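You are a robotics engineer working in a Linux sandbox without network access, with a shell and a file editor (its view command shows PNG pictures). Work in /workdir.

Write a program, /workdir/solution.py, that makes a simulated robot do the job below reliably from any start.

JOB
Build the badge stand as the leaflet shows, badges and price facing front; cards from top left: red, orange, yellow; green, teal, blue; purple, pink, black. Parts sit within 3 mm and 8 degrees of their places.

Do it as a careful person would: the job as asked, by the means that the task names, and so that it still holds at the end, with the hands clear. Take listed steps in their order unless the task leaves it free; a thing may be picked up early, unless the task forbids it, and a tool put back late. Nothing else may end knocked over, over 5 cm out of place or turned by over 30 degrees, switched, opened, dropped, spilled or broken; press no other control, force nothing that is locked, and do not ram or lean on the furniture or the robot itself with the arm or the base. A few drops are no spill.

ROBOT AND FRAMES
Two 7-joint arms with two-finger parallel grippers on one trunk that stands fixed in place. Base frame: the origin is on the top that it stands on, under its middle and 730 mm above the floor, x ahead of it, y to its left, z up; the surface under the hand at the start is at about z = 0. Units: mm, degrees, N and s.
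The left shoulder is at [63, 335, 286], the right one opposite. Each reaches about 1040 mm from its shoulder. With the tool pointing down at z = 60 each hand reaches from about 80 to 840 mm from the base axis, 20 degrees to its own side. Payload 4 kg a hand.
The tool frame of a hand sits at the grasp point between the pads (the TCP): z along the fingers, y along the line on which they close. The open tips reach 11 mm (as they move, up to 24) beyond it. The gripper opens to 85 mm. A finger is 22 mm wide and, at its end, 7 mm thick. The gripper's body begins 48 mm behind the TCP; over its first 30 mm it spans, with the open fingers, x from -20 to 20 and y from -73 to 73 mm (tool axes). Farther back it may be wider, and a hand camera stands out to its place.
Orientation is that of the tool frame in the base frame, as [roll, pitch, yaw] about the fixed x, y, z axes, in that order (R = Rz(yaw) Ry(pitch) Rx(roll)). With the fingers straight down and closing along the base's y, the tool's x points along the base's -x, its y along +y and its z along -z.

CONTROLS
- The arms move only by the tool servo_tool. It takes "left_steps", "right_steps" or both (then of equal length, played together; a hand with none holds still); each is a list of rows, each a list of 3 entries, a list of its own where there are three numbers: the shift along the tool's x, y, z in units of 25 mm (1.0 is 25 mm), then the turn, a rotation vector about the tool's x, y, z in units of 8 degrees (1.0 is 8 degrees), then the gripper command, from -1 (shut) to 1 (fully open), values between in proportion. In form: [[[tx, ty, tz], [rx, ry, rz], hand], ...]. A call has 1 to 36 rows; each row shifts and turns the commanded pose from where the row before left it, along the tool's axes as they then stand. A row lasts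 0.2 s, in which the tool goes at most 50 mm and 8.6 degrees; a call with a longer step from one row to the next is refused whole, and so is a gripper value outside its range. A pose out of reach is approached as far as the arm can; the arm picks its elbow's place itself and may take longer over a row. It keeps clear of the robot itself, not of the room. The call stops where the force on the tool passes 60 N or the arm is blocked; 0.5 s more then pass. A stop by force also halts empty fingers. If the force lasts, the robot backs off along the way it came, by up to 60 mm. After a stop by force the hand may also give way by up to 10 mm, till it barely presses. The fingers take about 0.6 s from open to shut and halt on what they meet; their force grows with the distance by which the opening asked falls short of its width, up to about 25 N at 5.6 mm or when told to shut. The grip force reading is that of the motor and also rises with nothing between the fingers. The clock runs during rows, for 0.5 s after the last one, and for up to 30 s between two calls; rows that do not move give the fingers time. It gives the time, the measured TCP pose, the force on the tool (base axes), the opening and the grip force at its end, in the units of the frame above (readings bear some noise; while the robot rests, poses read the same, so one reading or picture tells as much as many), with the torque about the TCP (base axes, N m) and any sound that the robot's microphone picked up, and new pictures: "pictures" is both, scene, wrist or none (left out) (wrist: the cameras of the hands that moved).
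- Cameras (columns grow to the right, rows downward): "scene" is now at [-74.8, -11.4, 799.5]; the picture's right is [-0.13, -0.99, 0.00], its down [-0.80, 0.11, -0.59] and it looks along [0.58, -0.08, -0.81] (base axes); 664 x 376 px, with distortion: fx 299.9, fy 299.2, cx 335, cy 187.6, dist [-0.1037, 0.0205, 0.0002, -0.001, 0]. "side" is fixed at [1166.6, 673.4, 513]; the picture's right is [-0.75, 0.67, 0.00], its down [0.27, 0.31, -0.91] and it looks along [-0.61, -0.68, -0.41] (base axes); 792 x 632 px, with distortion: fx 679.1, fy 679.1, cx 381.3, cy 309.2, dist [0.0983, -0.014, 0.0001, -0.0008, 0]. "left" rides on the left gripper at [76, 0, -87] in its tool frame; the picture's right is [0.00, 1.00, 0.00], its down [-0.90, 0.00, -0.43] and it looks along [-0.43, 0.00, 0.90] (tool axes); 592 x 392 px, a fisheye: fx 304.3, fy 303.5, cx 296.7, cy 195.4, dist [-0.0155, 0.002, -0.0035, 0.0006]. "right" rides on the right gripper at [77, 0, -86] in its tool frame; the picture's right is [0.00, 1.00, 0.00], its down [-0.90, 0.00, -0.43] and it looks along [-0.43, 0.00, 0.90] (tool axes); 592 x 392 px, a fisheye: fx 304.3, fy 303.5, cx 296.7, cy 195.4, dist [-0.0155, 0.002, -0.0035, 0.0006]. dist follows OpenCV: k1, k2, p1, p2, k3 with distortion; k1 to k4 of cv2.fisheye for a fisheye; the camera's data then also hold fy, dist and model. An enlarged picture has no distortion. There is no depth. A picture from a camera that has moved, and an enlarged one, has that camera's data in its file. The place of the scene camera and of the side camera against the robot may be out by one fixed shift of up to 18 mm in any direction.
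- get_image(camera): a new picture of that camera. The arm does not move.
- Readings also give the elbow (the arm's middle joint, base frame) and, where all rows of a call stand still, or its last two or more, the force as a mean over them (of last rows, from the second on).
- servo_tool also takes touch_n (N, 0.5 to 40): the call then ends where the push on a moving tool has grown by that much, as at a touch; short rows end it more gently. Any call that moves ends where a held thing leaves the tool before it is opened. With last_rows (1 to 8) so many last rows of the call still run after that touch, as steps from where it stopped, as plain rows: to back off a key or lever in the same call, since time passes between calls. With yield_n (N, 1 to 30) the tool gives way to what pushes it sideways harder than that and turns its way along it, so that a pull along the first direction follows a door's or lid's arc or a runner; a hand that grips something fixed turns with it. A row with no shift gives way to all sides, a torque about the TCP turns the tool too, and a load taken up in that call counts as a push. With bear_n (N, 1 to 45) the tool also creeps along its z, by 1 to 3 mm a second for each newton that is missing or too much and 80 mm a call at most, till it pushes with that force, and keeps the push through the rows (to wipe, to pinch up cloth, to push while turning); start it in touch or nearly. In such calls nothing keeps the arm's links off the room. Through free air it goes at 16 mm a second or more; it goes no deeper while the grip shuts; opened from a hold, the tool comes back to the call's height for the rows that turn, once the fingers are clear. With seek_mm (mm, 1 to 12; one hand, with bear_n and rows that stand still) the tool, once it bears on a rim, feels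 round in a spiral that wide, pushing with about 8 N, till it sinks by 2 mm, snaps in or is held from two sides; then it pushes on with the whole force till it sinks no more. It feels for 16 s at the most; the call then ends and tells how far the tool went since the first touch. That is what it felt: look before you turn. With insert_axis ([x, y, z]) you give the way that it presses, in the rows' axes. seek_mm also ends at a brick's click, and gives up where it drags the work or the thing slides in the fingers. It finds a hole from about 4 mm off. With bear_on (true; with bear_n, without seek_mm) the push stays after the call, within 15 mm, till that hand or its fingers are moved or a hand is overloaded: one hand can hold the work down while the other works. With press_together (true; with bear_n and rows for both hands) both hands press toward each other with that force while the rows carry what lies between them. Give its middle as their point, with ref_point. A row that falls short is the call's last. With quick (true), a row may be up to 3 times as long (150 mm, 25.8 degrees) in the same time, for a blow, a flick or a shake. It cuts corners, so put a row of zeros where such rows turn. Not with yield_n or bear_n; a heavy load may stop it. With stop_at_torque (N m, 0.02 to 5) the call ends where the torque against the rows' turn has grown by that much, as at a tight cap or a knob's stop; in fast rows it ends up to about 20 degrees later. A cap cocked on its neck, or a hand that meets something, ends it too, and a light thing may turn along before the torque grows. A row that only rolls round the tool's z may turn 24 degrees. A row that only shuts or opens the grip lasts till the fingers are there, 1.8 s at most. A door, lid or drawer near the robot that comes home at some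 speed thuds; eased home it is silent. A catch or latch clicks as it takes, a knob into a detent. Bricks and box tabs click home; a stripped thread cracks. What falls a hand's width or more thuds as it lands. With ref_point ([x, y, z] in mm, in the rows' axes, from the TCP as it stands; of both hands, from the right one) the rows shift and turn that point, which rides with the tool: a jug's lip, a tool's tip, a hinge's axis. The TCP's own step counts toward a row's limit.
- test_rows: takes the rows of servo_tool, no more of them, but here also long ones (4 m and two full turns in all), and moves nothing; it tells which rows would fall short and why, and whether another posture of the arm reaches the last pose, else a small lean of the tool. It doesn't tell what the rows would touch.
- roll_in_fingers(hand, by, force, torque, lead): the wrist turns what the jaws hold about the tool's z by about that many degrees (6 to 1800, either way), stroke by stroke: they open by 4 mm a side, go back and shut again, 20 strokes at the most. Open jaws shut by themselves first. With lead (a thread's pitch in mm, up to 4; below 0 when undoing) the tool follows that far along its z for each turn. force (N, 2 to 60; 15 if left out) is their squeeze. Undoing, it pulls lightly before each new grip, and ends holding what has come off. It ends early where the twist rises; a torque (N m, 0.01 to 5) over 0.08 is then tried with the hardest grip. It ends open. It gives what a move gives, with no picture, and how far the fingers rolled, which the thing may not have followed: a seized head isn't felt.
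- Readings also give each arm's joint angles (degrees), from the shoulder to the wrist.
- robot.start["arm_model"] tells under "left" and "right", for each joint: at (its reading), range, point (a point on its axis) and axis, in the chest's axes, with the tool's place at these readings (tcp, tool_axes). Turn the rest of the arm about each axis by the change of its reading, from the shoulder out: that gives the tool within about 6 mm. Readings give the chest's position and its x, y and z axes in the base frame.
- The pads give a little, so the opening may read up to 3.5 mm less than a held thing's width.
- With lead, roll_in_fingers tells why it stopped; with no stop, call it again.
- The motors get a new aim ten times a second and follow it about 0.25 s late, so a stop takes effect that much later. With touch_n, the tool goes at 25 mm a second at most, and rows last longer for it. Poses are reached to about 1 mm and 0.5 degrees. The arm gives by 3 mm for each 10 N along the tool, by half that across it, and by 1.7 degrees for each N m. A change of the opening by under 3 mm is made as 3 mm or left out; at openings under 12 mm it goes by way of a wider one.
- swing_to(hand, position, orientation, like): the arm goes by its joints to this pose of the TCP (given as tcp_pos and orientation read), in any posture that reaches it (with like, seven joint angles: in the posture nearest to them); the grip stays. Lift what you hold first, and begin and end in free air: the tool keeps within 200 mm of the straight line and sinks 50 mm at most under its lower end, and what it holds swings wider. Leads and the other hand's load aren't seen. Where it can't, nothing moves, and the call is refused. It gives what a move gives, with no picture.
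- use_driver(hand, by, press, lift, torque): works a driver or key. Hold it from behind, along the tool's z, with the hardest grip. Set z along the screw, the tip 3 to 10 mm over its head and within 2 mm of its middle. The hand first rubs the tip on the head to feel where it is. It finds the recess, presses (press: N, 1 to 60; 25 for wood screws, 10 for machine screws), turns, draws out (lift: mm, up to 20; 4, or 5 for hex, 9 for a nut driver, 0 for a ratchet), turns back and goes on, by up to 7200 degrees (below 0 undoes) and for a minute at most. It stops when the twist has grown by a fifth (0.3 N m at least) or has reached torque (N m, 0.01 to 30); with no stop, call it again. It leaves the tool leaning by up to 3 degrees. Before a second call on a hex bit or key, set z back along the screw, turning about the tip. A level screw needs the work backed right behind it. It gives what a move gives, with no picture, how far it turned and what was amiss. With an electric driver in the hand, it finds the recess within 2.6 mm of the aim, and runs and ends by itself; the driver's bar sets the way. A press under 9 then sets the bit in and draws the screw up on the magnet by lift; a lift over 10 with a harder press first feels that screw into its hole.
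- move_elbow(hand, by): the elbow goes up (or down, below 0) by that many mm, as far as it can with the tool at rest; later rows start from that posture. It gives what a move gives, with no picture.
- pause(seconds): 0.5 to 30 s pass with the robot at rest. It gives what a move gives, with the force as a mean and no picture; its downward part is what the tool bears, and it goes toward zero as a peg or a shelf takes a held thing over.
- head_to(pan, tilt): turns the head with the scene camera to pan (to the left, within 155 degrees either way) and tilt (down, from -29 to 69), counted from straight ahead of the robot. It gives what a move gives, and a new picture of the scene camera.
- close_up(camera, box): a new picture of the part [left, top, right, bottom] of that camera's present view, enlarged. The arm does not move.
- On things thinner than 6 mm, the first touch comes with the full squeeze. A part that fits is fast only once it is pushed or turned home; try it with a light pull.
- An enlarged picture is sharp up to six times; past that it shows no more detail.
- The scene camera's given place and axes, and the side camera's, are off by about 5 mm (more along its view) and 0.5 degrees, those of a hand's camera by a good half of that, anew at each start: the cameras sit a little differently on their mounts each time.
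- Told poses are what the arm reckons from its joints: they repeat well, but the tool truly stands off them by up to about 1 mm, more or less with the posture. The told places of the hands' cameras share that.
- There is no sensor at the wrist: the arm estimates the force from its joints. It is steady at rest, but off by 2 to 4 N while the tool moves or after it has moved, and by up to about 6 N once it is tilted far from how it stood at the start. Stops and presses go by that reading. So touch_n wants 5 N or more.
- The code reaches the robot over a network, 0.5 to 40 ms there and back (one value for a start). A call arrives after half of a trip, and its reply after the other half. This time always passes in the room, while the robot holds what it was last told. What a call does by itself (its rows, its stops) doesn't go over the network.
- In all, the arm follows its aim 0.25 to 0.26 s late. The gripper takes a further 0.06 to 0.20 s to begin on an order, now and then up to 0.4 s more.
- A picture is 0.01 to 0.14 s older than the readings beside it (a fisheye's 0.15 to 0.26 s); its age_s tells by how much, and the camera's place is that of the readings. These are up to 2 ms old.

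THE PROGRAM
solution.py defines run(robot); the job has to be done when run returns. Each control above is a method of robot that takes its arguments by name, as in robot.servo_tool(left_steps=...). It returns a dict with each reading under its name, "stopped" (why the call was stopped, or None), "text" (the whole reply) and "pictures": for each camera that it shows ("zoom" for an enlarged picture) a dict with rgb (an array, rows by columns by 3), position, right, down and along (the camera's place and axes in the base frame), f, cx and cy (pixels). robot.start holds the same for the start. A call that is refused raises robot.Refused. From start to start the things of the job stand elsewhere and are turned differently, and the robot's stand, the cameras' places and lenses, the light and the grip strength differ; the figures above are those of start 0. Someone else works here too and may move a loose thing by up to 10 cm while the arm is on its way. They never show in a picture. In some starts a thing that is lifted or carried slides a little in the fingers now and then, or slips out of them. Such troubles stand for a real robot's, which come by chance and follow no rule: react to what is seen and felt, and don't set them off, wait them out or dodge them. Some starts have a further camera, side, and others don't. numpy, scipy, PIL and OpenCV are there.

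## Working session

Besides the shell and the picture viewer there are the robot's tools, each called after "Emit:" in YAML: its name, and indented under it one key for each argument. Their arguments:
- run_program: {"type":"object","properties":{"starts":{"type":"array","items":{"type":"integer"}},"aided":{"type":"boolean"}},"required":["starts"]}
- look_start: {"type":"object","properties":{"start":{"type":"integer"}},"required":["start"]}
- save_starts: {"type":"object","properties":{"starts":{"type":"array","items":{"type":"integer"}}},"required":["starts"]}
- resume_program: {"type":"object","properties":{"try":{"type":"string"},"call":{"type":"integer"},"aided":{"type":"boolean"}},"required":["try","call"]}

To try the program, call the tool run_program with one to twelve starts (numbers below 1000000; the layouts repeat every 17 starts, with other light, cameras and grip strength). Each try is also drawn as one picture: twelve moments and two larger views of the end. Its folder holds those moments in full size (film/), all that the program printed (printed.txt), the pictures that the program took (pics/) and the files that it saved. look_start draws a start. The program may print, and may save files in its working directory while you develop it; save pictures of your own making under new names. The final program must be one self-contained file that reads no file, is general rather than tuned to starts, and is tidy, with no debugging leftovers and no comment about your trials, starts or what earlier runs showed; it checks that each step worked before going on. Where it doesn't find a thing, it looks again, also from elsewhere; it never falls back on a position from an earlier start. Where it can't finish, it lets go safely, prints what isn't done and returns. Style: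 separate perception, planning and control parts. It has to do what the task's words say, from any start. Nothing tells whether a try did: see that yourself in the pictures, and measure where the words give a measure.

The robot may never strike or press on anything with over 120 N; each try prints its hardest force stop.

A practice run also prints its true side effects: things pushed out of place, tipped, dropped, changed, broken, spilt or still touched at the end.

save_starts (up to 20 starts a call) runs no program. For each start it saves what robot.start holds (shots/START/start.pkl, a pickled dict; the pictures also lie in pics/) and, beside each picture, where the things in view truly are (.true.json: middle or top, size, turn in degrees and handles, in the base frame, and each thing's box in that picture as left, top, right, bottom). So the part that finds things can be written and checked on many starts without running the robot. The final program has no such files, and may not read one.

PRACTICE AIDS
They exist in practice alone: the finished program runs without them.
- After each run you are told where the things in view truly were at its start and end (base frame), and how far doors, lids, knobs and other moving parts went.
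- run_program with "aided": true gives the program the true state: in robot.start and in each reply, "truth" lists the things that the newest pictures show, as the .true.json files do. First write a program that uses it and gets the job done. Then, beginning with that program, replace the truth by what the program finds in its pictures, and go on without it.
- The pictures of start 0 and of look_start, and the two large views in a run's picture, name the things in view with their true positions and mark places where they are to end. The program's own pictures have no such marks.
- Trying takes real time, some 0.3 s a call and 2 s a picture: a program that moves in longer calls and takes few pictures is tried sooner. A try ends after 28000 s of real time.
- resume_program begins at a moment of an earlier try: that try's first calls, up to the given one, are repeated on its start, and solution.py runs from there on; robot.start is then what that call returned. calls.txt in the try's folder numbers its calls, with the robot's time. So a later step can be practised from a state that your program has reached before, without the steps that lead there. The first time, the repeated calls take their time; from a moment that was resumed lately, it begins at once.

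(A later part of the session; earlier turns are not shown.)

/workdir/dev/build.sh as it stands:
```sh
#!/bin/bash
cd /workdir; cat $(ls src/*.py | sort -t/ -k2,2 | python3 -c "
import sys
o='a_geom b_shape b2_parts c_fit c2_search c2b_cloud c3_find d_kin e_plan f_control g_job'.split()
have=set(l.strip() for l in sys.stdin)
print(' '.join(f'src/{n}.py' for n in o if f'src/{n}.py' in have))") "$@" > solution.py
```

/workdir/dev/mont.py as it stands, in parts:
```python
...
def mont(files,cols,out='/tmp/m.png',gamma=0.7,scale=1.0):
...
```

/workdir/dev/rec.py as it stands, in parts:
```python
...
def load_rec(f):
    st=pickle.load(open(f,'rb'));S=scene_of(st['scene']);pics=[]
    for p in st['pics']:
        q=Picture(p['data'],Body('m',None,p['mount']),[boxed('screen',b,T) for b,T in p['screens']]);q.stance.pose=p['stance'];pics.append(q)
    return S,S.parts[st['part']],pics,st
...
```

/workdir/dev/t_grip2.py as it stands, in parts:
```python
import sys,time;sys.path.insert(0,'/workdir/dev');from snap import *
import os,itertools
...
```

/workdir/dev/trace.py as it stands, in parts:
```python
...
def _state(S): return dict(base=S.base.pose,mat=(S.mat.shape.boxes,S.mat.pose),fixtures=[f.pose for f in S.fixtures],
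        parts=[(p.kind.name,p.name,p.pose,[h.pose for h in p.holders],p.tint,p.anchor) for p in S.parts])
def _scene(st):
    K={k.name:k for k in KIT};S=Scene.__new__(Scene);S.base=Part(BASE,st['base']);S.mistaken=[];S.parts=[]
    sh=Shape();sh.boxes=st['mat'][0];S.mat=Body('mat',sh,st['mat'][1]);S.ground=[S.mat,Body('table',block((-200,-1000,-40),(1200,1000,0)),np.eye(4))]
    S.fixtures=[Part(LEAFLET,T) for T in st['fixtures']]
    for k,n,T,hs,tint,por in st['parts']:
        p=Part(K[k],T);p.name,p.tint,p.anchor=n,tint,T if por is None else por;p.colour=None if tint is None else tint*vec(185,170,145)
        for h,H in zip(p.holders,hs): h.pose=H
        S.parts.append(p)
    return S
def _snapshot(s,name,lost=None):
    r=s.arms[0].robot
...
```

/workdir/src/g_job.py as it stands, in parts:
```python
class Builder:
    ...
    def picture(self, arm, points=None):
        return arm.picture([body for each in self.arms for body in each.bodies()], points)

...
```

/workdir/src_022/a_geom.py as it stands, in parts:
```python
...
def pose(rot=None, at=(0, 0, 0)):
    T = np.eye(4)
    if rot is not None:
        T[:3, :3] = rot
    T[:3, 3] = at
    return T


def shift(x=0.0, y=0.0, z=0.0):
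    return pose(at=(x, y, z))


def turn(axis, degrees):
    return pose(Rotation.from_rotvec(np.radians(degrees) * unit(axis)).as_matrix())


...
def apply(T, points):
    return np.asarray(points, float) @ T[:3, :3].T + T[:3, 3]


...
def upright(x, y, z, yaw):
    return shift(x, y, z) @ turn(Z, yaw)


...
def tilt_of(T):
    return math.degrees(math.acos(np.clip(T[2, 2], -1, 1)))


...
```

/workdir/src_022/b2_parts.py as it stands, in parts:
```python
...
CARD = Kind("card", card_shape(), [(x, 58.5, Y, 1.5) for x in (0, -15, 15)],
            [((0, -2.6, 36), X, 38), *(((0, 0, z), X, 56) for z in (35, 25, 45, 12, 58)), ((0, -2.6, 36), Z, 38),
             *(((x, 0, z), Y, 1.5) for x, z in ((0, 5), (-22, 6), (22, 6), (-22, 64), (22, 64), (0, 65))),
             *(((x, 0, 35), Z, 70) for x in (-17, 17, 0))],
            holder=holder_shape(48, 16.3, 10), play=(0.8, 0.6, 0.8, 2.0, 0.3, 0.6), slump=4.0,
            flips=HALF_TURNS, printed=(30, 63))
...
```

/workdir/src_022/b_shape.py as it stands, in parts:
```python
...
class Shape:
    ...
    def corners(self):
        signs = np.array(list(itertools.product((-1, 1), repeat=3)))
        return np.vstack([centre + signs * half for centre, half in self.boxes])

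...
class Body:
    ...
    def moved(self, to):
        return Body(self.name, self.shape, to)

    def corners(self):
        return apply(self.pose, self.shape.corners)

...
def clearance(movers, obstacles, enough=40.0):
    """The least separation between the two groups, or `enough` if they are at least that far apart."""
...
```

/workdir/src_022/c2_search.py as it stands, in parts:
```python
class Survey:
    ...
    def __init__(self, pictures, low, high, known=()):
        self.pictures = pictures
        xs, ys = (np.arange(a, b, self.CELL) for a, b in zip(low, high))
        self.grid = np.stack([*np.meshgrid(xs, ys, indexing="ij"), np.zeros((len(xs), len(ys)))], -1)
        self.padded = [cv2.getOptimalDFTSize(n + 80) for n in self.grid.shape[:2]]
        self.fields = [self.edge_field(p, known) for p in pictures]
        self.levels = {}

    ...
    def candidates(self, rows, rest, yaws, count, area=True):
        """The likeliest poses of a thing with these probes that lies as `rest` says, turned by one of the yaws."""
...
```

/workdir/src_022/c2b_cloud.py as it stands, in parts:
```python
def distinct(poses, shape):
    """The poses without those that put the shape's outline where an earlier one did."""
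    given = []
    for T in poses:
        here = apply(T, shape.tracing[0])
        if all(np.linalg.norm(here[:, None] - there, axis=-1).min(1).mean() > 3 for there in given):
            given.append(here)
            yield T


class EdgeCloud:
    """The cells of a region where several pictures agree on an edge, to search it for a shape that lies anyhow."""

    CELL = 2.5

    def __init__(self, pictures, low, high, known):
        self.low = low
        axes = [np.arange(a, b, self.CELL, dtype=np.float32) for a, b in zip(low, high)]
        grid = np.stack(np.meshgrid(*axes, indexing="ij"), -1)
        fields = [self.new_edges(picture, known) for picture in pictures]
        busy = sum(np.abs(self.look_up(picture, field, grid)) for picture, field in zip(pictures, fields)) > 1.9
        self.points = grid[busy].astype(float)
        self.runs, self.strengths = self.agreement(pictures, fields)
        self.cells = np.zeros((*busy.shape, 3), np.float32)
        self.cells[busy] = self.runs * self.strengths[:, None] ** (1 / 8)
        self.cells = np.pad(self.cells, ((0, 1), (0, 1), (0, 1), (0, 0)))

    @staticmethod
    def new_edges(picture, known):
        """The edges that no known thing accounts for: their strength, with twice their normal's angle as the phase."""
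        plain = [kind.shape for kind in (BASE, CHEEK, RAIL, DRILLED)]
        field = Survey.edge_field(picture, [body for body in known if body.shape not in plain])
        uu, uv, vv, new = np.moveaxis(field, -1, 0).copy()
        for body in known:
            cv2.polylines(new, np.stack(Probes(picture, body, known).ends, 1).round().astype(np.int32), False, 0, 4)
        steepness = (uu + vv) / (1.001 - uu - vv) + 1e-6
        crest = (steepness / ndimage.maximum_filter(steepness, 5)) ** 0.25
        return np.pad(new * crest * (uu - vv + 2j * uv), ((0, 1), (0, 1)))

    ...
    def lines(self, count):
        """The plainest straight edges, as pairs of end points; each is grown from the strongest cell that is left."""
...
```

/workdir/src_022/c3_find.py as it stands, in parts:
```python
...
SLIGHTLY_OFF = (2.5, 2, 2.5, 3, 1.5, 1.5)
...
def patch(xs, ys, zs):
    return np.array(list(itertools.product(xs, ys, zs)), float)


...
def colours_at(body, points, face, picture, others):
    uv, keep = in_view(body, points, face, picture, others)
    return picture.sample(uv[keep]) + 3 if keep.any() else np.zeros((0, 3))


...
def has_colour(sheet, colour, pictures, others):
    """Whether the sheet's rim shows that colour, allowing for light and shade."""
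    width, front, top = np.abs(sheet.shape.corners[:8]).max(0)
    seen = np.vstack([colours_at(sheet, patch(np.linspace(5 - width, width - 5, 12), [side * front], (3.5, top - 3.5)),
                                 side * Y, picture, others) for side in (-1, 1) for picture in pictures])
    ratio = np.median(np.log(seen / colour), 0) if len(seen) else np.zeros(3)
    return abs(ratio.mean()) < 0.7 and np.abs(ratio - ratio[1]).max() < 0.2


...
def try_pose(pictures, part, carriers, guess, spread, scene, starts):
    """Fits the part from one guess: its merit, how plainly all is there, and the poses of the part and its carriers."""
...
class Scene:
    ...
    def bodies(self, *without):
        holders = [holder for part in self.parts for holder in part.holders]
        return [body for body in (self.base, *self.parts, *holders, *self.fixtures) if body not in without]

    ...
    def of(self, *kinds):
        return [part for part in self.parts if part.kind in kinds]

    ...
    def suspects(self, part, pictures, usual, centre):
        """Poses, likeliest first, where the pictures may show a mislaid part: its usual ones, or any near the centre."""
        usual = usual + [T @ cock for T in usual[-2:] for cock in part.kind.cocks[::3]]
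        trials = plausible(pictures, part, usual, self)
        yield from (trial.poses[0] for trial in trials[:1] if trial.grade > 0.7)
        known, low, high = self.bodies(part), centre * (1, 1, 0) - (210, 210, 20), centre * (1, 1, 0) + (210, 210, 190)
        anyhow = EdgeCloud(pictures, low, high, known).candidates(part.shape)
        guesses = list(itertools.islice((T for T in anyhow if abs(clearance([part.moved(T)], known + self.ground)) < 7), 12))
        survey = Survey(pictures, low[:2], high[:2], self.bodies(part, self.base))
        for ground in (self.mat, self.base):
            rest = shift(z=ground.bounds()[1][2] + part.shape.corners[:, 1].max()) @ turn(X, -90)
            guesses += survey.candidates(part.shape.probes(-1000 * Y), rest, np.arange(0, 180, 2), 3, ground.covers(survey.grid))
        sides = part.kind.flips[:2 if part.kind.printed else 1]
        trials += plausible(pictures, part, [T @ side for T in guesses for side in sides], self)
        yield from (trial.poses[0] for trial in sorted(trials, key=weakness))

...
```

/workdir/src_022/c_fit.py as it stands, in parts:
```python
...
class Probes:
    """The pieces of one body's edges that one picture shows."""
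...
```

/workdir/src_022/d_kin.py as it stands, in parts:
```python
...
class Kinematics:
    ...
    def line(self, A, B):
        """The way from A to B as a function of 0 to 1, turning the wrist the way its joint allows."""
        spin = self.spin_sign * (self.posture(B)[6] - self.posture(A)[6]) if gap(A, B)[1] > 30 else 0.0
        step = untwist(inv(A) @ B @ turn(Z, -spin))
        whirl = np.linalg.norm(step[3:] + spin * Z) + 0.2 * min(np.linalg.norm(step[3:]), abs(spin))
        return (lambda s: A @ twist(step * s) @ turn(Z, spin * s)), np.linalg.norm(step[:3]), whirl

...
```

View /tmp/m.png

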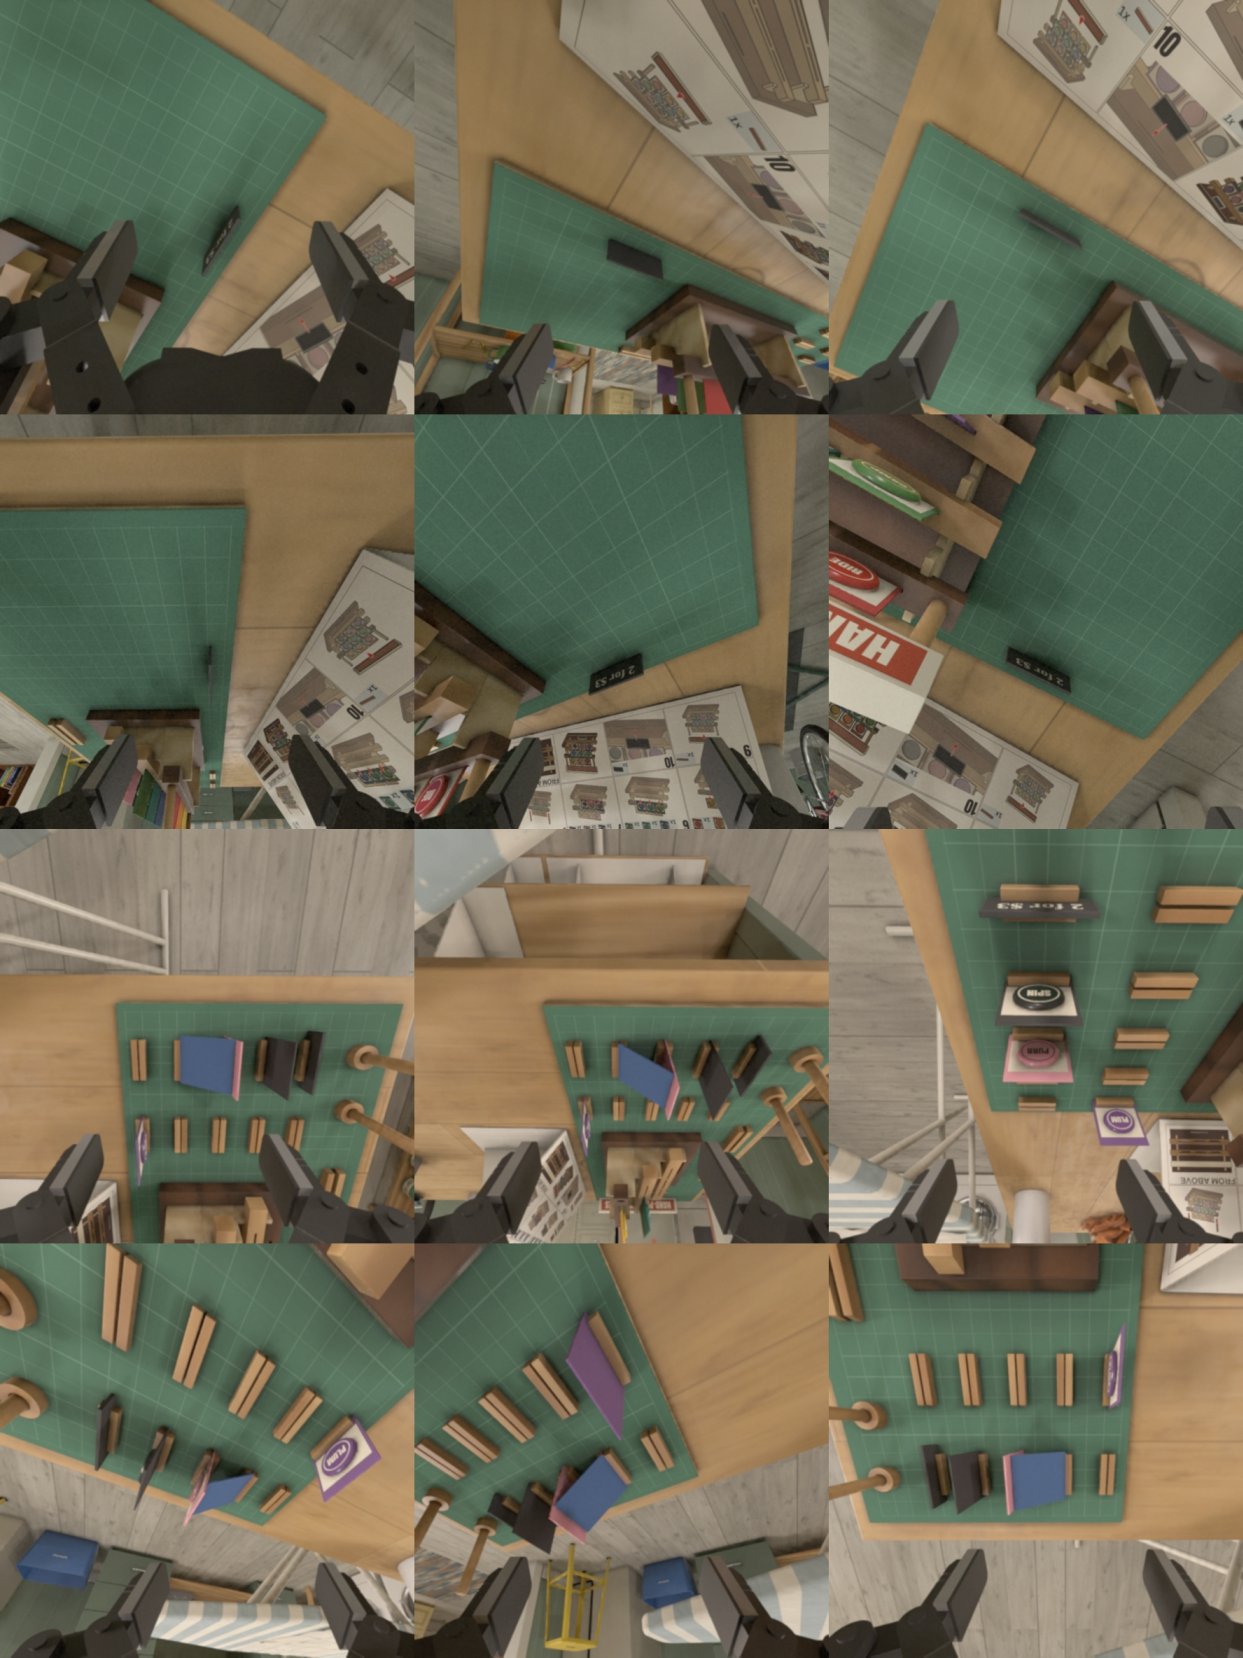

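```bash
cd /workdir; dev/build.sh; cat src/c_fit.py; cat > /tmp/x1.py <<'E'
import sys;sys.path.insert(0,'/workdir/dev');from rec import *
S,p,pics,st=load_rec('runs/022_start62/rec817.pkl')
T=upright(461,-203,9,91)
tr=try_pose(pics,p,(),T,SLIGHTLY_OFF,S,12);print(tr[:3],tr.poses[0][:3,3])
q=p.moved(tr.poses[0]);print('tint',p.tint,p.colour)
width, front, top = np.abs(q.shape.corners[:8]).max(0)
for side in (-1,1):
  for pic in pics:
    c=colours_at(q, patch(np.linspace(5 - width, width - 5, 12), [side * front], (3.5, top - 3.5)),side * Y, pic, S.bodies(p))
    if len(c): print(side,np.median(c,0))
E
python3 /tmp/x1.py; grep "inspect price" runs/022_start62/trace.txt
```

```text
class Picture:
    """One picture with its camera; `pose` has the camera's right, down and along as axes."""

    def __init__(self, data, mount=None, screens=()):
        self.rgb = cv2.GaussianBlur(np.asarray(data["rgb"], np.float32), (0, 0), 0.8)
        self.size = vec(*self.rgb.shape[1::-1])
        axes = Rotation.from_matrix(np.array([data[k] for k in ("right", "down", "along")], float).T)
        self.stance = Body("stance", None, pose(axes.as_matrix(), data["position"]))
        self.mount = mount or Body("mount", None, np.eye(4))
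        self.focal = vec(data["f"], data.get("fy") or data["f"])
        self.centre = vec(data["cx"], data["cy"])
        self.lens = data.get("model")
        self.dist = data.get("dist")
        self.screens = list(screens)

    @property
    def pose(self):
        return self.stance.pose @ self.mount.pose

    def project(self, points):
        p = apply(inv(self.pose), points)
        xy, depth = p[..., :2], p[..., 2:]
        if self.lens == "fisheye":
            r = np.maximum(np.linalg.norm(xy, axis=-1, keepdims=True), 1e-9)
            angle = np.arctan2(r, depth)
            xy = xy / r * angle * np.polyval([*self.dist[::-1], 1], np.minimum(angle, 1.3) ** 2)
        else:
            xy = xy / np.maximum(depth, 1e-3)
            if self.lens:
                r2 = np.minimum((xy ** 2).sum(-1, keepdims=True), 3.0)
                xy = xy * (1 + self.dist[0] * r2 + self.dist[1] * r2 ** 2)
        return xy * self.focal + self.centre - 0.5

    def holds(self, uv, margin=3.0):
        inside = ((uv > margin) & (uv < self.size - 1 - margin)).all(-1)
        if self.lens == "fisheye":
            inside &= np.linalg.norm((uv - self.centre) / self.focal, axis=-1) < 1.0
        return inside

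    def sample(self, uv, image=None):
        flat = uv.reshape(-1, uv.shape[-2], 2).astype(np.float32)
        image = self.rgb if image is None else image
        out = cv2.remap(image, flat, None, cv2.INTER_LINEAR, borderMode=cv2.BORDER_REPLICATE)
        return out.reshape(*uv.shape[:-1], *image.shape[2:])


def hidden(points, eye, body, grow):
    """Which of the points the body hides from the eye."""
    back = inv(body.pose)
    start = apply(back, points)[:, None]
    ray = apply(back, eye) - start
    ray[np.abs(ray) < 1e-6] = 1e-6
    centres, halves = body.shape.solids
    t1, t2 = (centres - halves - grow - start) / ray, (centres + halves + grow - start) / ray
    enter, leave = np.minimum(t1, t2).max(-1), np.maximum(t1, t2).min(-1)
    return ((enter < leave) & (leave > 0) & (leave < 1)).any(1)


def may_hide(other, body, eye):
    """A quick test of whether the other body comes near the lines of sight to this one."""
    (middle, radius), (other_middle, other_radius) = body.shape.ball, other.shape.ball
    sight, toward = apply(body.pose, middle) - eye, apply(other.pose, other_middle) - eye
    return np.linalg.norm(toward - np.clip(toward @ sight / (sight @ sight), 0, 1) * sight) < radius + other_radius + 2


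class Probes:
    """The pieces of one body's edges that one picture shows."""

    def __init__(self, picture, body, others):
        self.picture, self.body = picture, body
        eye = picture.pose[:3, 3]
        local_eye = apply(inv(body.pose), eye)
        rows = body.shape.probes(local_eye)
        mid = (rows[:, 0:3] + rows[:, 3:6]) / 2
        distance = np.linalg.norm(local_eye - mid, axis=1)
        facing = (rows[:, 6:12].reshape(-1, 2, 3) * unit(local_eye - mid)[:, None]).sum(-1)
        breadth = facing * rows[:, 15:17] * (picture.focal[0] / distance)[:, None]
        sliver = (facing.min(1) > 0) & (breadth.min(1) < 3.5)
        a, b, mid = (apply(body.pose, p) for p in (rows[:, 0:3], rows[:, 3:6], mid))
        ua, ub = picture.project(a), picture.project(b)
        keep = (facing.max(1) > 0.05) & ~sliver & picture.holds(ua) & picture.holds(ub)
        keep &= np.linalg.norm(ub - ua, axis=1) > 0.25 * np.linalg.norm(b - a, axis=1) * picture.focal[0] / distance
        for other in list(others) + picture.screens:
            if keep.any() and may_hide(other, body, eye) and not (other is body and isinstance(body.shape, Rod)):
                ends = hidden(np.vstack([a[keep], b[keep]]), eye, other, -0.2 if other is body else 0.6)
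                keep[keep] = ~ends.reshape(2, -1).any(0)
        self.keep, self.mid, self.ends = keep, mid[keep], (ua[keep], ub[keep])
        self.uv = picture.project(self.mid)
        self.normal = unit(ub - ua)[keep][:, ::-1] * vec(-1, 1)
        self.per_mm = picture.focal[0] / distance[keep]
        self.noise = np.hypot(0.6, 0.1 * self.per_mm)
        self.run = unit(rows[keep, 3:6] - rows[keep, 0:3])
        self.match = np.zeros(keep.sum())
        self.slope = np.stack([((picture.project(self.mid + 0.1 * axis) - self.uv) * self.normal).sum(1) / 0.1
                               for axis in (X, Y, Z)], 1)
        self.dark = np.sign(((rows[keep, 12:15] @ body.pose[:3, :3].T) * self.slope).sum(1))

    def __len__(self):
        return len(self.mid)

    def jacobian(self, frame):
        """Pixels across the edge for each mm and degree that the points move in `frame`."""
        R = frame[:3, :3]
        return np.hstack([self.slope @ R, np.radians(np.cross(self.mid - frame[:3, 3], self.slope)) @ R])

    def steps(self, reach, count):
        """The strongest steps in colour across each probe: their offsets in pixels and strengths (0 to 1)."""
        offsets = np.arange(-math.ceil(reach.max()) - 2, math.ceil(reach.max()) + 3)
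        along = np.linspace(0, 1, 7)[None, :, None, None]
        a, b = (e[:, None, None] for e in self.ends)
        uv = a + along * (b - a) + offsets[:, None] * self.normal[:, None, None]
        colour = self.picture.sample(uv).mean(1)
        change = (colour[:, 2:] - colour[:, :-2]) / (colour[:, 1:-1].mean(-1, keepdims=True) + 25)
        plain = np.sqrt((change ** 2).mean(-1))
        signed = np.maximum(-self.dark[:, None] * change.mean(-1), 0)
        force = np.where(self.dark[:, None] == 0, plain, signed)
        before, here, after = force[:, :-2], force[:, 1:-1], force[:, 2:]
        peak = (here > before) & (here >= after) & (np.abs(offsets[2:-2]) <= reach[:, None])
        where = offsets[2:-2] + 0.5 * (after - before) / np.maximum(2 * here - before - after, 1e-9)
        strength = peak * here ** 2 / (here ** 2 + 0.05 ** 2) * (here > 0.02)
        best = np.argsort(-strength * np.exp(-(offsets[2:-2] / reach[:, None]) ** 2), axis=1)[:, :count]
        return np.take_along_axis(where * peak, best, 1), np.take_along_axis(strength, best, 1)


class Fit:
    """Moves bodies and cameras until the bodies' edges lie on the edges in the pictures.

    `free` maps each frame that may move (a body, a picture's stance, a camera's mount) to how
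    unsure it is: six spreads along and about its own axes, or a covariance.  Bodies that are
    not free pin the pictures down; `others` only hide things.
    """

    def __init__(self, pictures, bodies, free, others=(), starts=24):
        self.pictures, self.bodies = pictures, list(bodies)
        self.others = self.bodies + [b for b in others if b not in self.bodies]
        self.slots = {frame: slice(6 * i, 6 * i + 6) for i, frame in enumerate(free)}
        self.prior = np.zeros((6 * len(free), 6 * len(free)))
        for frame, spread in free.items():
            spread = np.asarray(spread, float)
            self.prior[self.slots[frame], self.slots[frame]] = spread if spread.ndim == 2 else np.diag(spread ** 2)
        self.prior += 1e-8 * np.eye(len(self.prior))
        self.origin = {frame: frame.pose.copy() for frame in free}
        self.sets = []
        for share, count in ((1.0, starts), (0.2, 4), (0.0, 1)):
            self.gather()
            if self.sets:
                self.improve(share, count)

    def gather(self):
        self.sets = [p for picture in self.pictures for body in self.bodies
                     if len(p := Probes(picture, body, self.others))]

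    def improve(self, share, starts):
        rows = [self.rows(p) for p in self.sets]
        J = np.vstack(rows)
        doubt = [share * np.sqrt(((r @ self.prior) * r).sum(1)) for r in rows]
        found = [p.steps(np.minimum(2.5 * d + 4, 70), 8 if share else 3) for p, d in zip(self.sets, doubt)]
        where, strength = (np.vstack(part) for part in zip(*found))
        noise = np.concatenate([p.noise for p in self.sets])
        doubt = np.concatenate(doubt)
        moved = np.concatenate([untwist(inv(self.origin[f]) @ f.pose) for f in self.slots])
        pull = np.linalg.inv(self.prior)
        guesses = np.random.default_rng(0).normal(size=(starts, len(pull))) @ np.linalg.cholesky(self.prior).T
        guesses *= 0.8 * share
        guesses[0] = 0
        best = None
        for step in guesses:
            for heat in (0.5, 0.35, 0.25, 0.17, 0.11, 0.07, 0.04, 0.02, 0, 0, 0):
                width = np.hypot(noise, heat * doubt)
                vote = strength * np.exp(-0.5 * ((where - (J @ step)[:, None]) / (1.3 * width[:, None])) ** 2)
                total = vote.sum(1)
                aim = (vote * where).sum(1) / (total + 1e-9)
                weight = total / (total + 0.3) / width ** 2 / 3
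                normal = J.T @ (J * weight[:, None]) + pull
                step = np.linalg.solve(normal, J.T @ (weight * aim) - pull @ moved)
            score = vote.max(1).sum() - 0.5 * (step + moved) @ pull @ (step + moved)
            if best is None or score > best[0]:
                best = score, step, vote.max(1)
        _, step, match = best
        for frame, slot in self.slots.items():
            frame.pose = frame.pose @ twist(step[slot])
        for probes, part in zip(self.sets, np.split(match, np.cumsum([len(p) for p in self.sets]))):
            probes.match = part

    def rows(self, probes):
        J = np.zeros((len(probes), len(self.prior)))
        picture = probes.picture
        for frame, at, sign in ((probes.body, probes.body.pose, 1), (picture.stance, picture.stance.pose, -1),
                                (picture.mount, picture.pose, -1)):
            if frame in self.slots:
                J[:, self.slots[frame]] = sign * probes.jacobian(at)
        return J

    def shown(self, body):
        return sum(len(p) for p in self.sets if p.body is body)

    def support(self, body, axis=None):
        """The share of the body's edges that the pictures bear out, or of those across one of its axes."""
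        found, expected = 1.0, 2.0
        for p in self.sets:
            if p.body is body:
                weight = np.ones(len(p)) if axis is None else np.abs(p.run @ axis) < 0.7
                found, expected = found + weight @ p.match, expected + weight.sum()
        return found / expected

    def grade(self, body):
        """How plainly the body is there, by the worst of its outline, its ends, and its top and foot."""
        if self.shown(body) < 10:
            return 0.0
        return min(self.support(body), self.support(body, X) + 0.2, self.support(body, Z) + 0.2)

    def merit(self, body):
        """The body's edges that the pictures bear out, set against those that they do not."""
        return sum((p.match - 0.4).sum() for p in self.sets if p.body is body)


def forecast(view, bodies, others, stance_doubt, spots):
    """What a picture that is not taken yet would tell about the bodies' poses, from their edges near the spots."""
    rows = []
    for i, body in enumerate(bodies):
        probes = Probes(view, body, [*bodies, *others])
        J = np.zeros((len(probes), 6 * len(bodies) + 6))
        J[:, 6 * i:6 * i + 6], J[:, -6:] = probes.jacobian(body.pose), -probes.jacobian(view.pose) * stance_doubt
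        near = (np.linalg.norm(probes.mid[:, None] - spots, axis=-1) < 80).any(1)
        rows.append((J / np.maximum(probes.noise, 0.3 * probes.per_mm)[:, None])[near] / math.sqrt(3))
    A, B = np.hsplit(np.vstack(rows), [-6])
    return A.T @ A - A.T @ B @ np.linalg.solve(B.T @ B + np.eye(6), B.T @ A)


(np.float64(132.99852417162256), np.float64(0.7684383167853804), 275) [ 460.66 -202.56    8.41]
tint [0.23 0.24 0.24] [42.09 40.08 35.5 ]
-1 [ 9.88 11.08  8.33]
-1 [11.35 12.79  9.54]
1 [20.13 20.45 17.55]
1 [24.99 34.05 25.61]
[44 t=128]    inspect price slate [659.58 319.86] 90 None 
[46 t=130]    inspect price slate [659.84 319.74] 90 None 
[48 t=133]    inspect price slate [659.39 319.75] 90 [0.23 0.24 0.24] 
```

```bash
cd /workdir; cat > /tmp/x1.py <<'E'
import sys;sys.path.insert(0,'/workdir/dev');from rec import *
def over(pics,body,others):
    out=[]
    for pic in pics:
        im=np.clip(pic.rgb[...,::-1],0,255).astype(np.uint8).copy()
        pr=Probes(pic,body,others)
        for a,b in zip(*pr.ends): cv2.line(im,tuple(int(v) for v in a),tuple(int(v) for v in b),(0,255,255),1)
        out.append(im)
    return out
S,p,pics,st=load_rec('runs/022_start59/rec482.pkl')
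print([(q.name,q.pose[:3,3].round(),round(tilt_of(q.pose))) for q in S.of(CARD) if q.pose[1,3]>300])
known=S.bodies(p);centre=st['region']
low, high = centre * (1, 1, 0) - (210, 210, 20), centre * (1, 1, 0) + (210, 210, 190)
for T in itertools.islice(EdgeCloud(pics,low,high,known).candidates(p.shape),14):
    print(apply(T,p.kind.middle).round(),T[:3,1].round(2),T[:3,2].round(2),round(clearance([p.moved(T)],known+S.ground),1))
for flip in p.kind.flips:
    T=shift(536,321,39)@turn(Y,49)@turn(Z,90)@shift(z=-35)@flip
    tr=try_pose(pics,p,(),T,SLIGHTLY_OFF,S,12);q=p.moved(tr.poses[0]);print(tr[:3],q.middle,q.pose[:3,1],clearance([q],S.bodies(p,*p.holders)),has_colour(q,p.colour,pics,known))
    if flip is p.kind.flips[0]: ims=over(pics,q,known+[q])
mont([i[150:450,150:450] for i in ims],3,scale=1.6)
E
python3 /tmp/x1.py
```

```text
[('blue card', array([510., 321., 131.]), 0), ('black card', array([609., 320.,   9.]), 4), ('pink card', array([560., 320.,   9.]), 4)]
[468. 362.   3.] [0.01 0.16 0.99] [-1.   -0.06  0.02] -8.8
[515. 358.  34.] [ 0.03 -0.67 -0.74] [ 0.06 -0.74  0.67] 1.1
[466. 361.  -2.] [ 0.02 -0.02  1.  ] [ 1.    0.06 -0.02] -9.4
[443. 347.  40.] [ 0.96 -0.02 -0.28] [-0.28 -0.04 -0.96] 2.8
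[484. 355.  16.] [0.04 0.09 1.  ] [-1.   -0.02  0.05] -4.5
[477. 348.  18.] [0.04 0.11 0.99] [-0.03  0.99 -0.11] -6.0
[400. 167.   3.] [-0.11  0.04  0.99] [0.99 0.1  0.11] -7.0
[522. 363.  30.] [ 0.05 -0.67 -0.74] [ 1.    0.08 -0.  ] 1.9
[464. 349.  12.] [ 0.23 -0.01  0.97] [-0.02  1.    0.01] -8.3
[478. 361.  31.] [-0.02 -0.64 -0.77] [-1.   -0.02  0.05] 2.4
[464. 348.  13.] [ 0.19 -0.01  0.98] [ 0.02 -1.   -0.01] -6.8
[471. 360.  36.] [0.23 0.66 0.72] [-0.16  0.75 -0.63] -0.3
[485. 355.  17.] [0.04 0.12 0.99] [ 1.    0.02 -0.05] -3.1
[460. 436. -22.] [ 0.03 -0.69 -0.72] [ 1.    0.05 -0.  ] -37.5Traceback (most recent call last):
  File "/tmp/x1.py", line 18, in <module>
    tr=try_pose(pics,p,(),T,SLIGHTLY_OFF,S,12);q=p.moved(tr.poses[0]);print(tr[:3],q.middle,q.pose[:3,1],clearance([q],S.bodies(p,*p.holders)),has_colour(q,p.colour,pics,known))
                                                                                   ^^^^^^^^
AttributeError: 'Body' object has no attribute 'middle'
```

View /tmp/m.png

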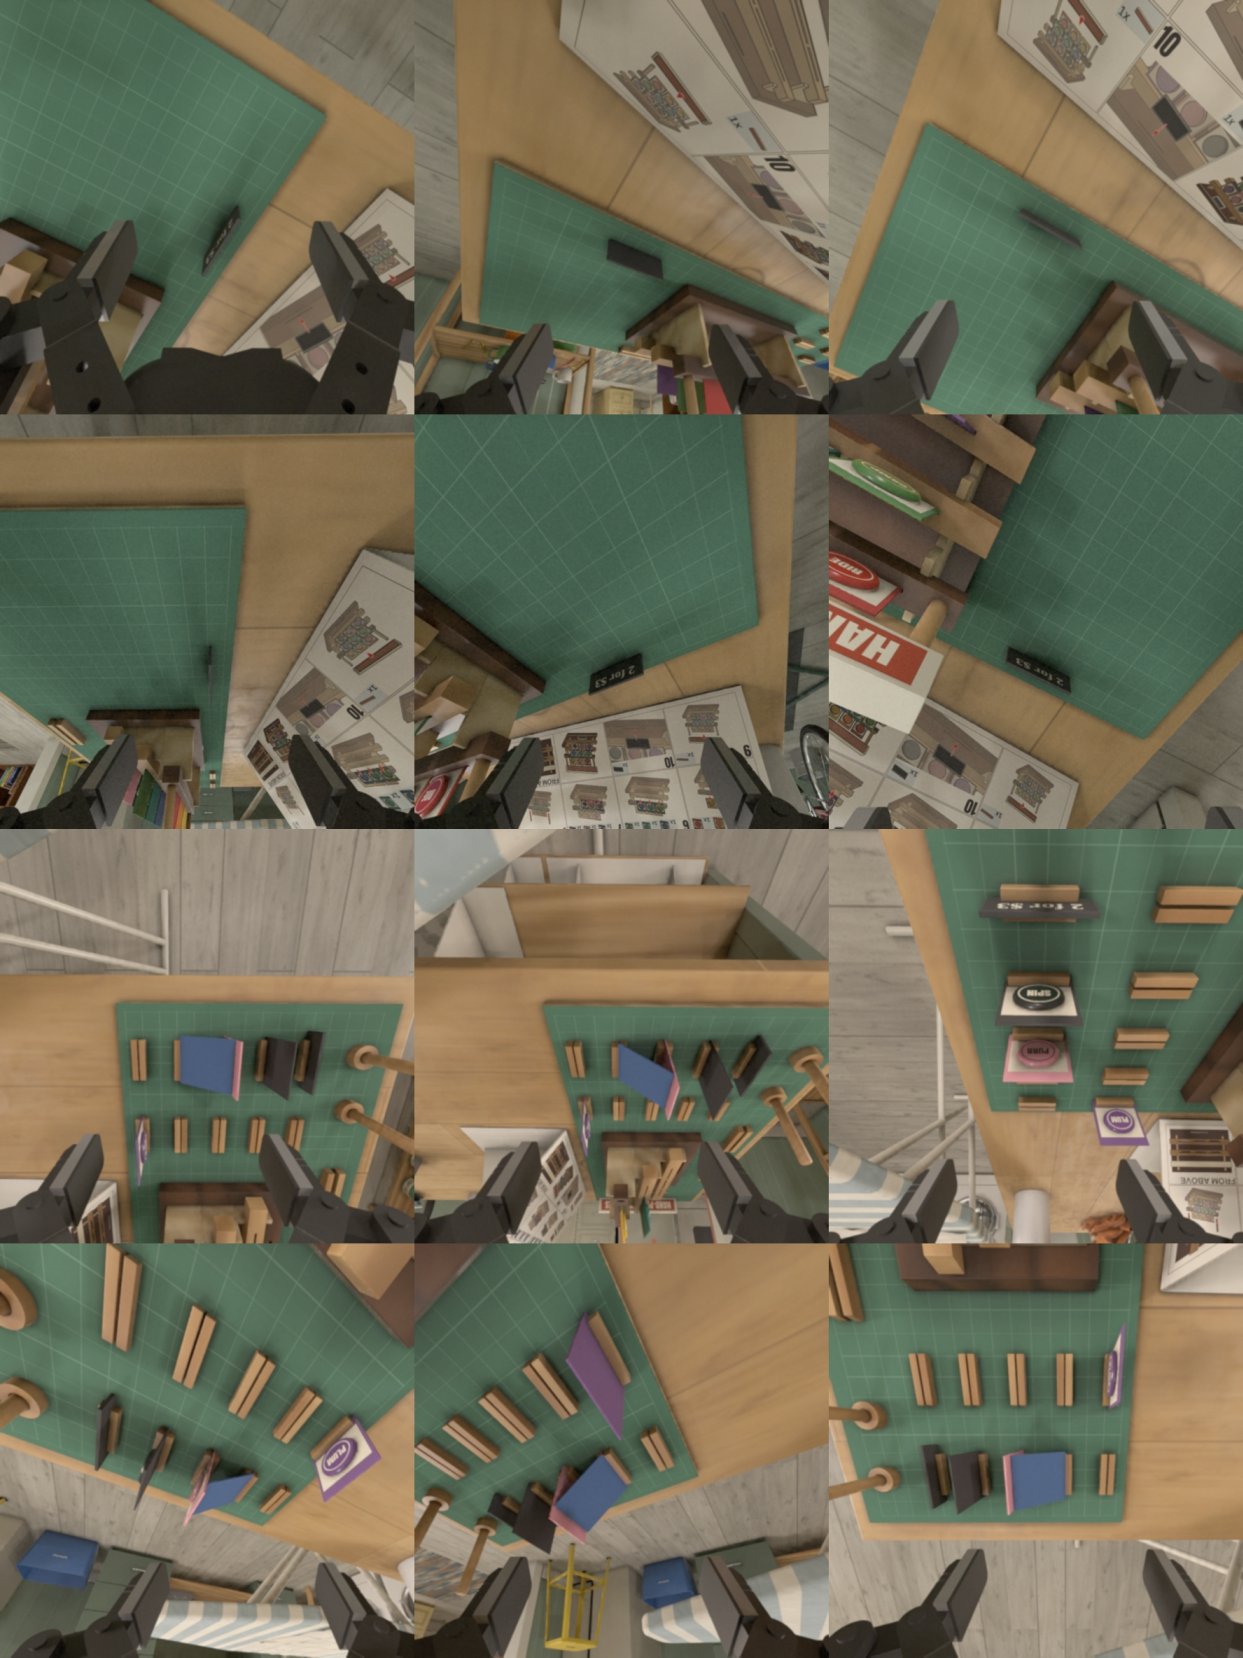

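```bash
cd /workdir; sed -n '/def edge_field/,/^    def [a-z_]*(self/p' src/c2_search.py; cat > /tmp/ed1.py <<'E'
import sys;sys.path.insert(0,'/workdir/dev');from ed import *
sub('src/c2b_cloud.py','''def distinct(poses, shape):''','''def resembles(seen, colour):
    """Which of the colours seen could be that one, in other light or in shade."""
    ratio = np.log(seen / colour)
    level = ratio.mean(-1)
    return (level < 0.7) & (np.abs(ratio - ratio[..., 1:2]).max(-1) < 0.2 + 0.08 * np.abs(level))


def distinct(poses, shape):''')
sub('src/c2b_cloud.py','''    """The cells of a region where several pictures agree on an edge, to search it for a shape that lies anyhow."""
''','''    """The cells of a region where several pictures agree on an edge, to search it for a shape that lies anyhow.

    If the thing's colour is known, edges that do not border on that colour count for little.
    """
''')
sub('src/c2b_cloud.py','def __init__(self, pictures, low, high, known):','def __init__(self, pictures, low, high, known, colour):')
sub('src/c2b_cloud.py','self.new_edges(picture, known) for','self.new_edges(picture, known, colour) for')
sub('src/c2b_cloud.py','def new_edges(picture, known):','def new_edges(picture, known, colour):')
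sub('src/c2b_cloud.py','''        steepness = (uu''','''        if colour is not None:
            new *= 0.4 + 0.6 * ndimage.maximum_filter(ndimage.minimum_filter(resembles(picture.rgb + 3, colour), 2), 9)
        steepness = (uu''')
sub('src/c3_find.py','''    ratio = np.median(np.log(seen / colour), 0) if len(seen) else np.zeros(3)
    return abs(ratio.mean()) < 0.7 and np.abs(ratio - ratio[1]).max() < 0.2
''','''    return not len(seen) or resembles(np.median(seen, 0), colour)
''')
sub('src/c3_find.py','EdgeCloud(pictures, low, high, known)','EdgeCloud(pictures, low, high, known, part.colour)')
sub('dev/trace.py','''[h.pose for h in p.holders],p.tint,p.anchor) for p in S.parts])''','''[h.pose for h in p.holders],p.tint,p.anchor) for p in S.parts],colours=[p.colour for p in S.parts])''')
sub('dev/trace.py','''        S.parts.append(p)
    return S''','''        S.parts.append(p)
    for p,c in zip(S.parts,st.get('colours',())): p.colour=c
    return S''')
sub('dev/rec.py','''        S.parts.append(p)
    return S''','''        S.parts.append(p)
    for p,c in zip(S.parts,st.get('colours',())): p.colour=c
    return S''')
E
python3 /tmp/ed1.py; dev/build.sh; python3 dev/bench.py 022_start59 card; python3 dev/bench.py 022_start62 slate
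```

```text
    def edge_field(picture, known):
        """For each pixel the edge's direction and strength as a tensor, and whether nothing known is there."""
        level = picture.rgb.mean(-1, keepdims=True) + 25
        dv, du = (2 * g / level for g in np.gradient(picture.rgb, axis=(0, 1)))
        tensor = np.stack([(du * du).mean(-1), (du * dv).mean(-1), (dv * dv).mean(-1)], -1)
        tensor = cv2.GaussianBlur(tensor, (0, 0), 1.0)
        tensor /= tensor[..., :1] + tensor[..., 2:] + 0.07 ** 2
        open_view = np.ones(level.shape[:2], np.uint8)
        for body in [*picture.screens, *known]:
            for corners in body.corners().reshape(-1, 8, 3):
                points = (corners[:, None] + corners[None]).reshape(-1, 3) / 2
                if apply(inv(picture.pose), points)[:, 2].min() > 15:
                    cv2.fillConvexPoly(open_view, cv2.convexHull(picture.project(points).astype(np.int32)), 0)
        return np.dstack([tensor, cv2.erode(open_view, np.ones((5, 5)))]).astype(np.float32)

    def mat(self, base):
022_start59/rec482.pkl blue card 32s [[537, 321, 40]] | [559,78,124]
022_start62/rec768.pkl price slate 26s [[656, 189, 35]] | *[655,188,34]
022_start62/rec817.pkl price slate 24s [[462, -203, 25]] | *[460,-203,24] [635,-77,32] *[462,-203,27]
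```

```bash
cd /workdir; cat > /tmp/x1.py <<'E'
import sys;sys.path.insert(0,'/workdir/dev');from rec import *
def over(pics,body,others):
    out=[]
    for pic in pics:
        im=np.clip(pic.rgb[...,::-1],0,255).astype(np.uint8).copy()
        pr=Probes(pic,body,others)
        for a,b in zip(*pr.ends): cv2.line(im,tuple(int(v) for v in a),tuple(int(v) for v in b),(0,255,255),1)
        out.append(im)
    return out
S,p,pics,st=load_rec('runs/022_start59/rec482.pkl')
known=S.bodies(p);centre=st['region']
low, high = centre * (1, 1, 0) - (210, 210, 20), centre * (1, 1, 0) + (210, 210, 190)
C=EdgeCloud(pics,low,high,known,p.colour)
for a,b in C.lines(12): print(a.round(),b.round())
for T in itertools.islice(C.candidates(p.shape),8):
    print(apply(T,p.kind.middle).round(),T[:3,1].round(2),T[:3,2].round(2),round(clearance([p.moved(T)],known+S.ground),1))
for flip in p.kind.flips:
    T=shift(536,321,39)@turn(Y,49)@turn(Z,90)@shift(z=-35)@flip
    tr=try_pose(pics,p,(),T,SLIGHTLY_OFF,S,12);q=p.moved(tr.poses[0]);print(tr[:3],apply(q.pose,35*Z),q.pose[:3,1],clearance([q],S.bodies(p,*p.holders)),has_colour(q,p.colour,pics,known))
    if flip is p.kind.flips[0]: ims=over(pics,q,known+[q])
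fs=[np.dstack([np.abs(C.new_edges(pic,known,p.colour))[:-1,:-1]*255]*3).astype(np.uint8) for pic in pics]
mont([i[150:450,150:450] for i in ims+fs],6,scale=1)
E
python3 /tmp/x1.py
```

```text
[512. 350.  21.] [553. 350.  57.]
[516. 293.  24.] [544. 293.  49.]
[527. 353.  38.] [527. 353.  38.]
[527. 351.  40.] [527. 351.  40.]
[515. 386.   8.] [515. 386.   8.]
[530. 348.  42.] [530. 348.  42.]
[510. 388.   2.] [510. 388.   2.]
[545. 386.   8.] [545. 386.   8.]
[529. 322.  35.] [-0.65 -0.02  0.76] [0.76 0.   0.65] -6.5
[525. 321.  33.] [ 0.65  0.01 -0.76] [-0.76  0.   -0.65] -5.6
[547. 324.  21.] [-0.48 -0.67  0.57] [-0.43  0.75  0.51] -24.7
[511. 350.  67.] [-0.  1.  0.] [-0.65 -0.    0.76] 4.5
[545. 293.   4.] [-0. -1.  0.] [-0.65  0.    0.76] -48.6
[505. 293.  62.] [ 0.  1. -0.] [-0.65  0.    0.76] 2.5
(np.float64(100.0916818225635), np.float64(0.8604095021507708), 129) [535.5  321.48  40.91] [-0.65  0.01  0.76] -0.13224726839268997 True
(np.float64(-35.29908035293806), np.float64(0.33835336292634854), 246) [536.07 321.48  41.55] [ 0.65 -0.01 -0.76] -0.8370618506127535 True
(np.float64(95.72390412783392), np.float64(0.8623263439284558), 119) [536.24 321.44  41.72] [-0.65  0.01  0.76] -0.9440683922194137 True
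(np.float64(-31.505322107891452), np.float64(0.37912794983049275), 253) [535.49 321.48  41.03] [ 0.65 -0.01 -0.76] -0.0887522631487222 True
```

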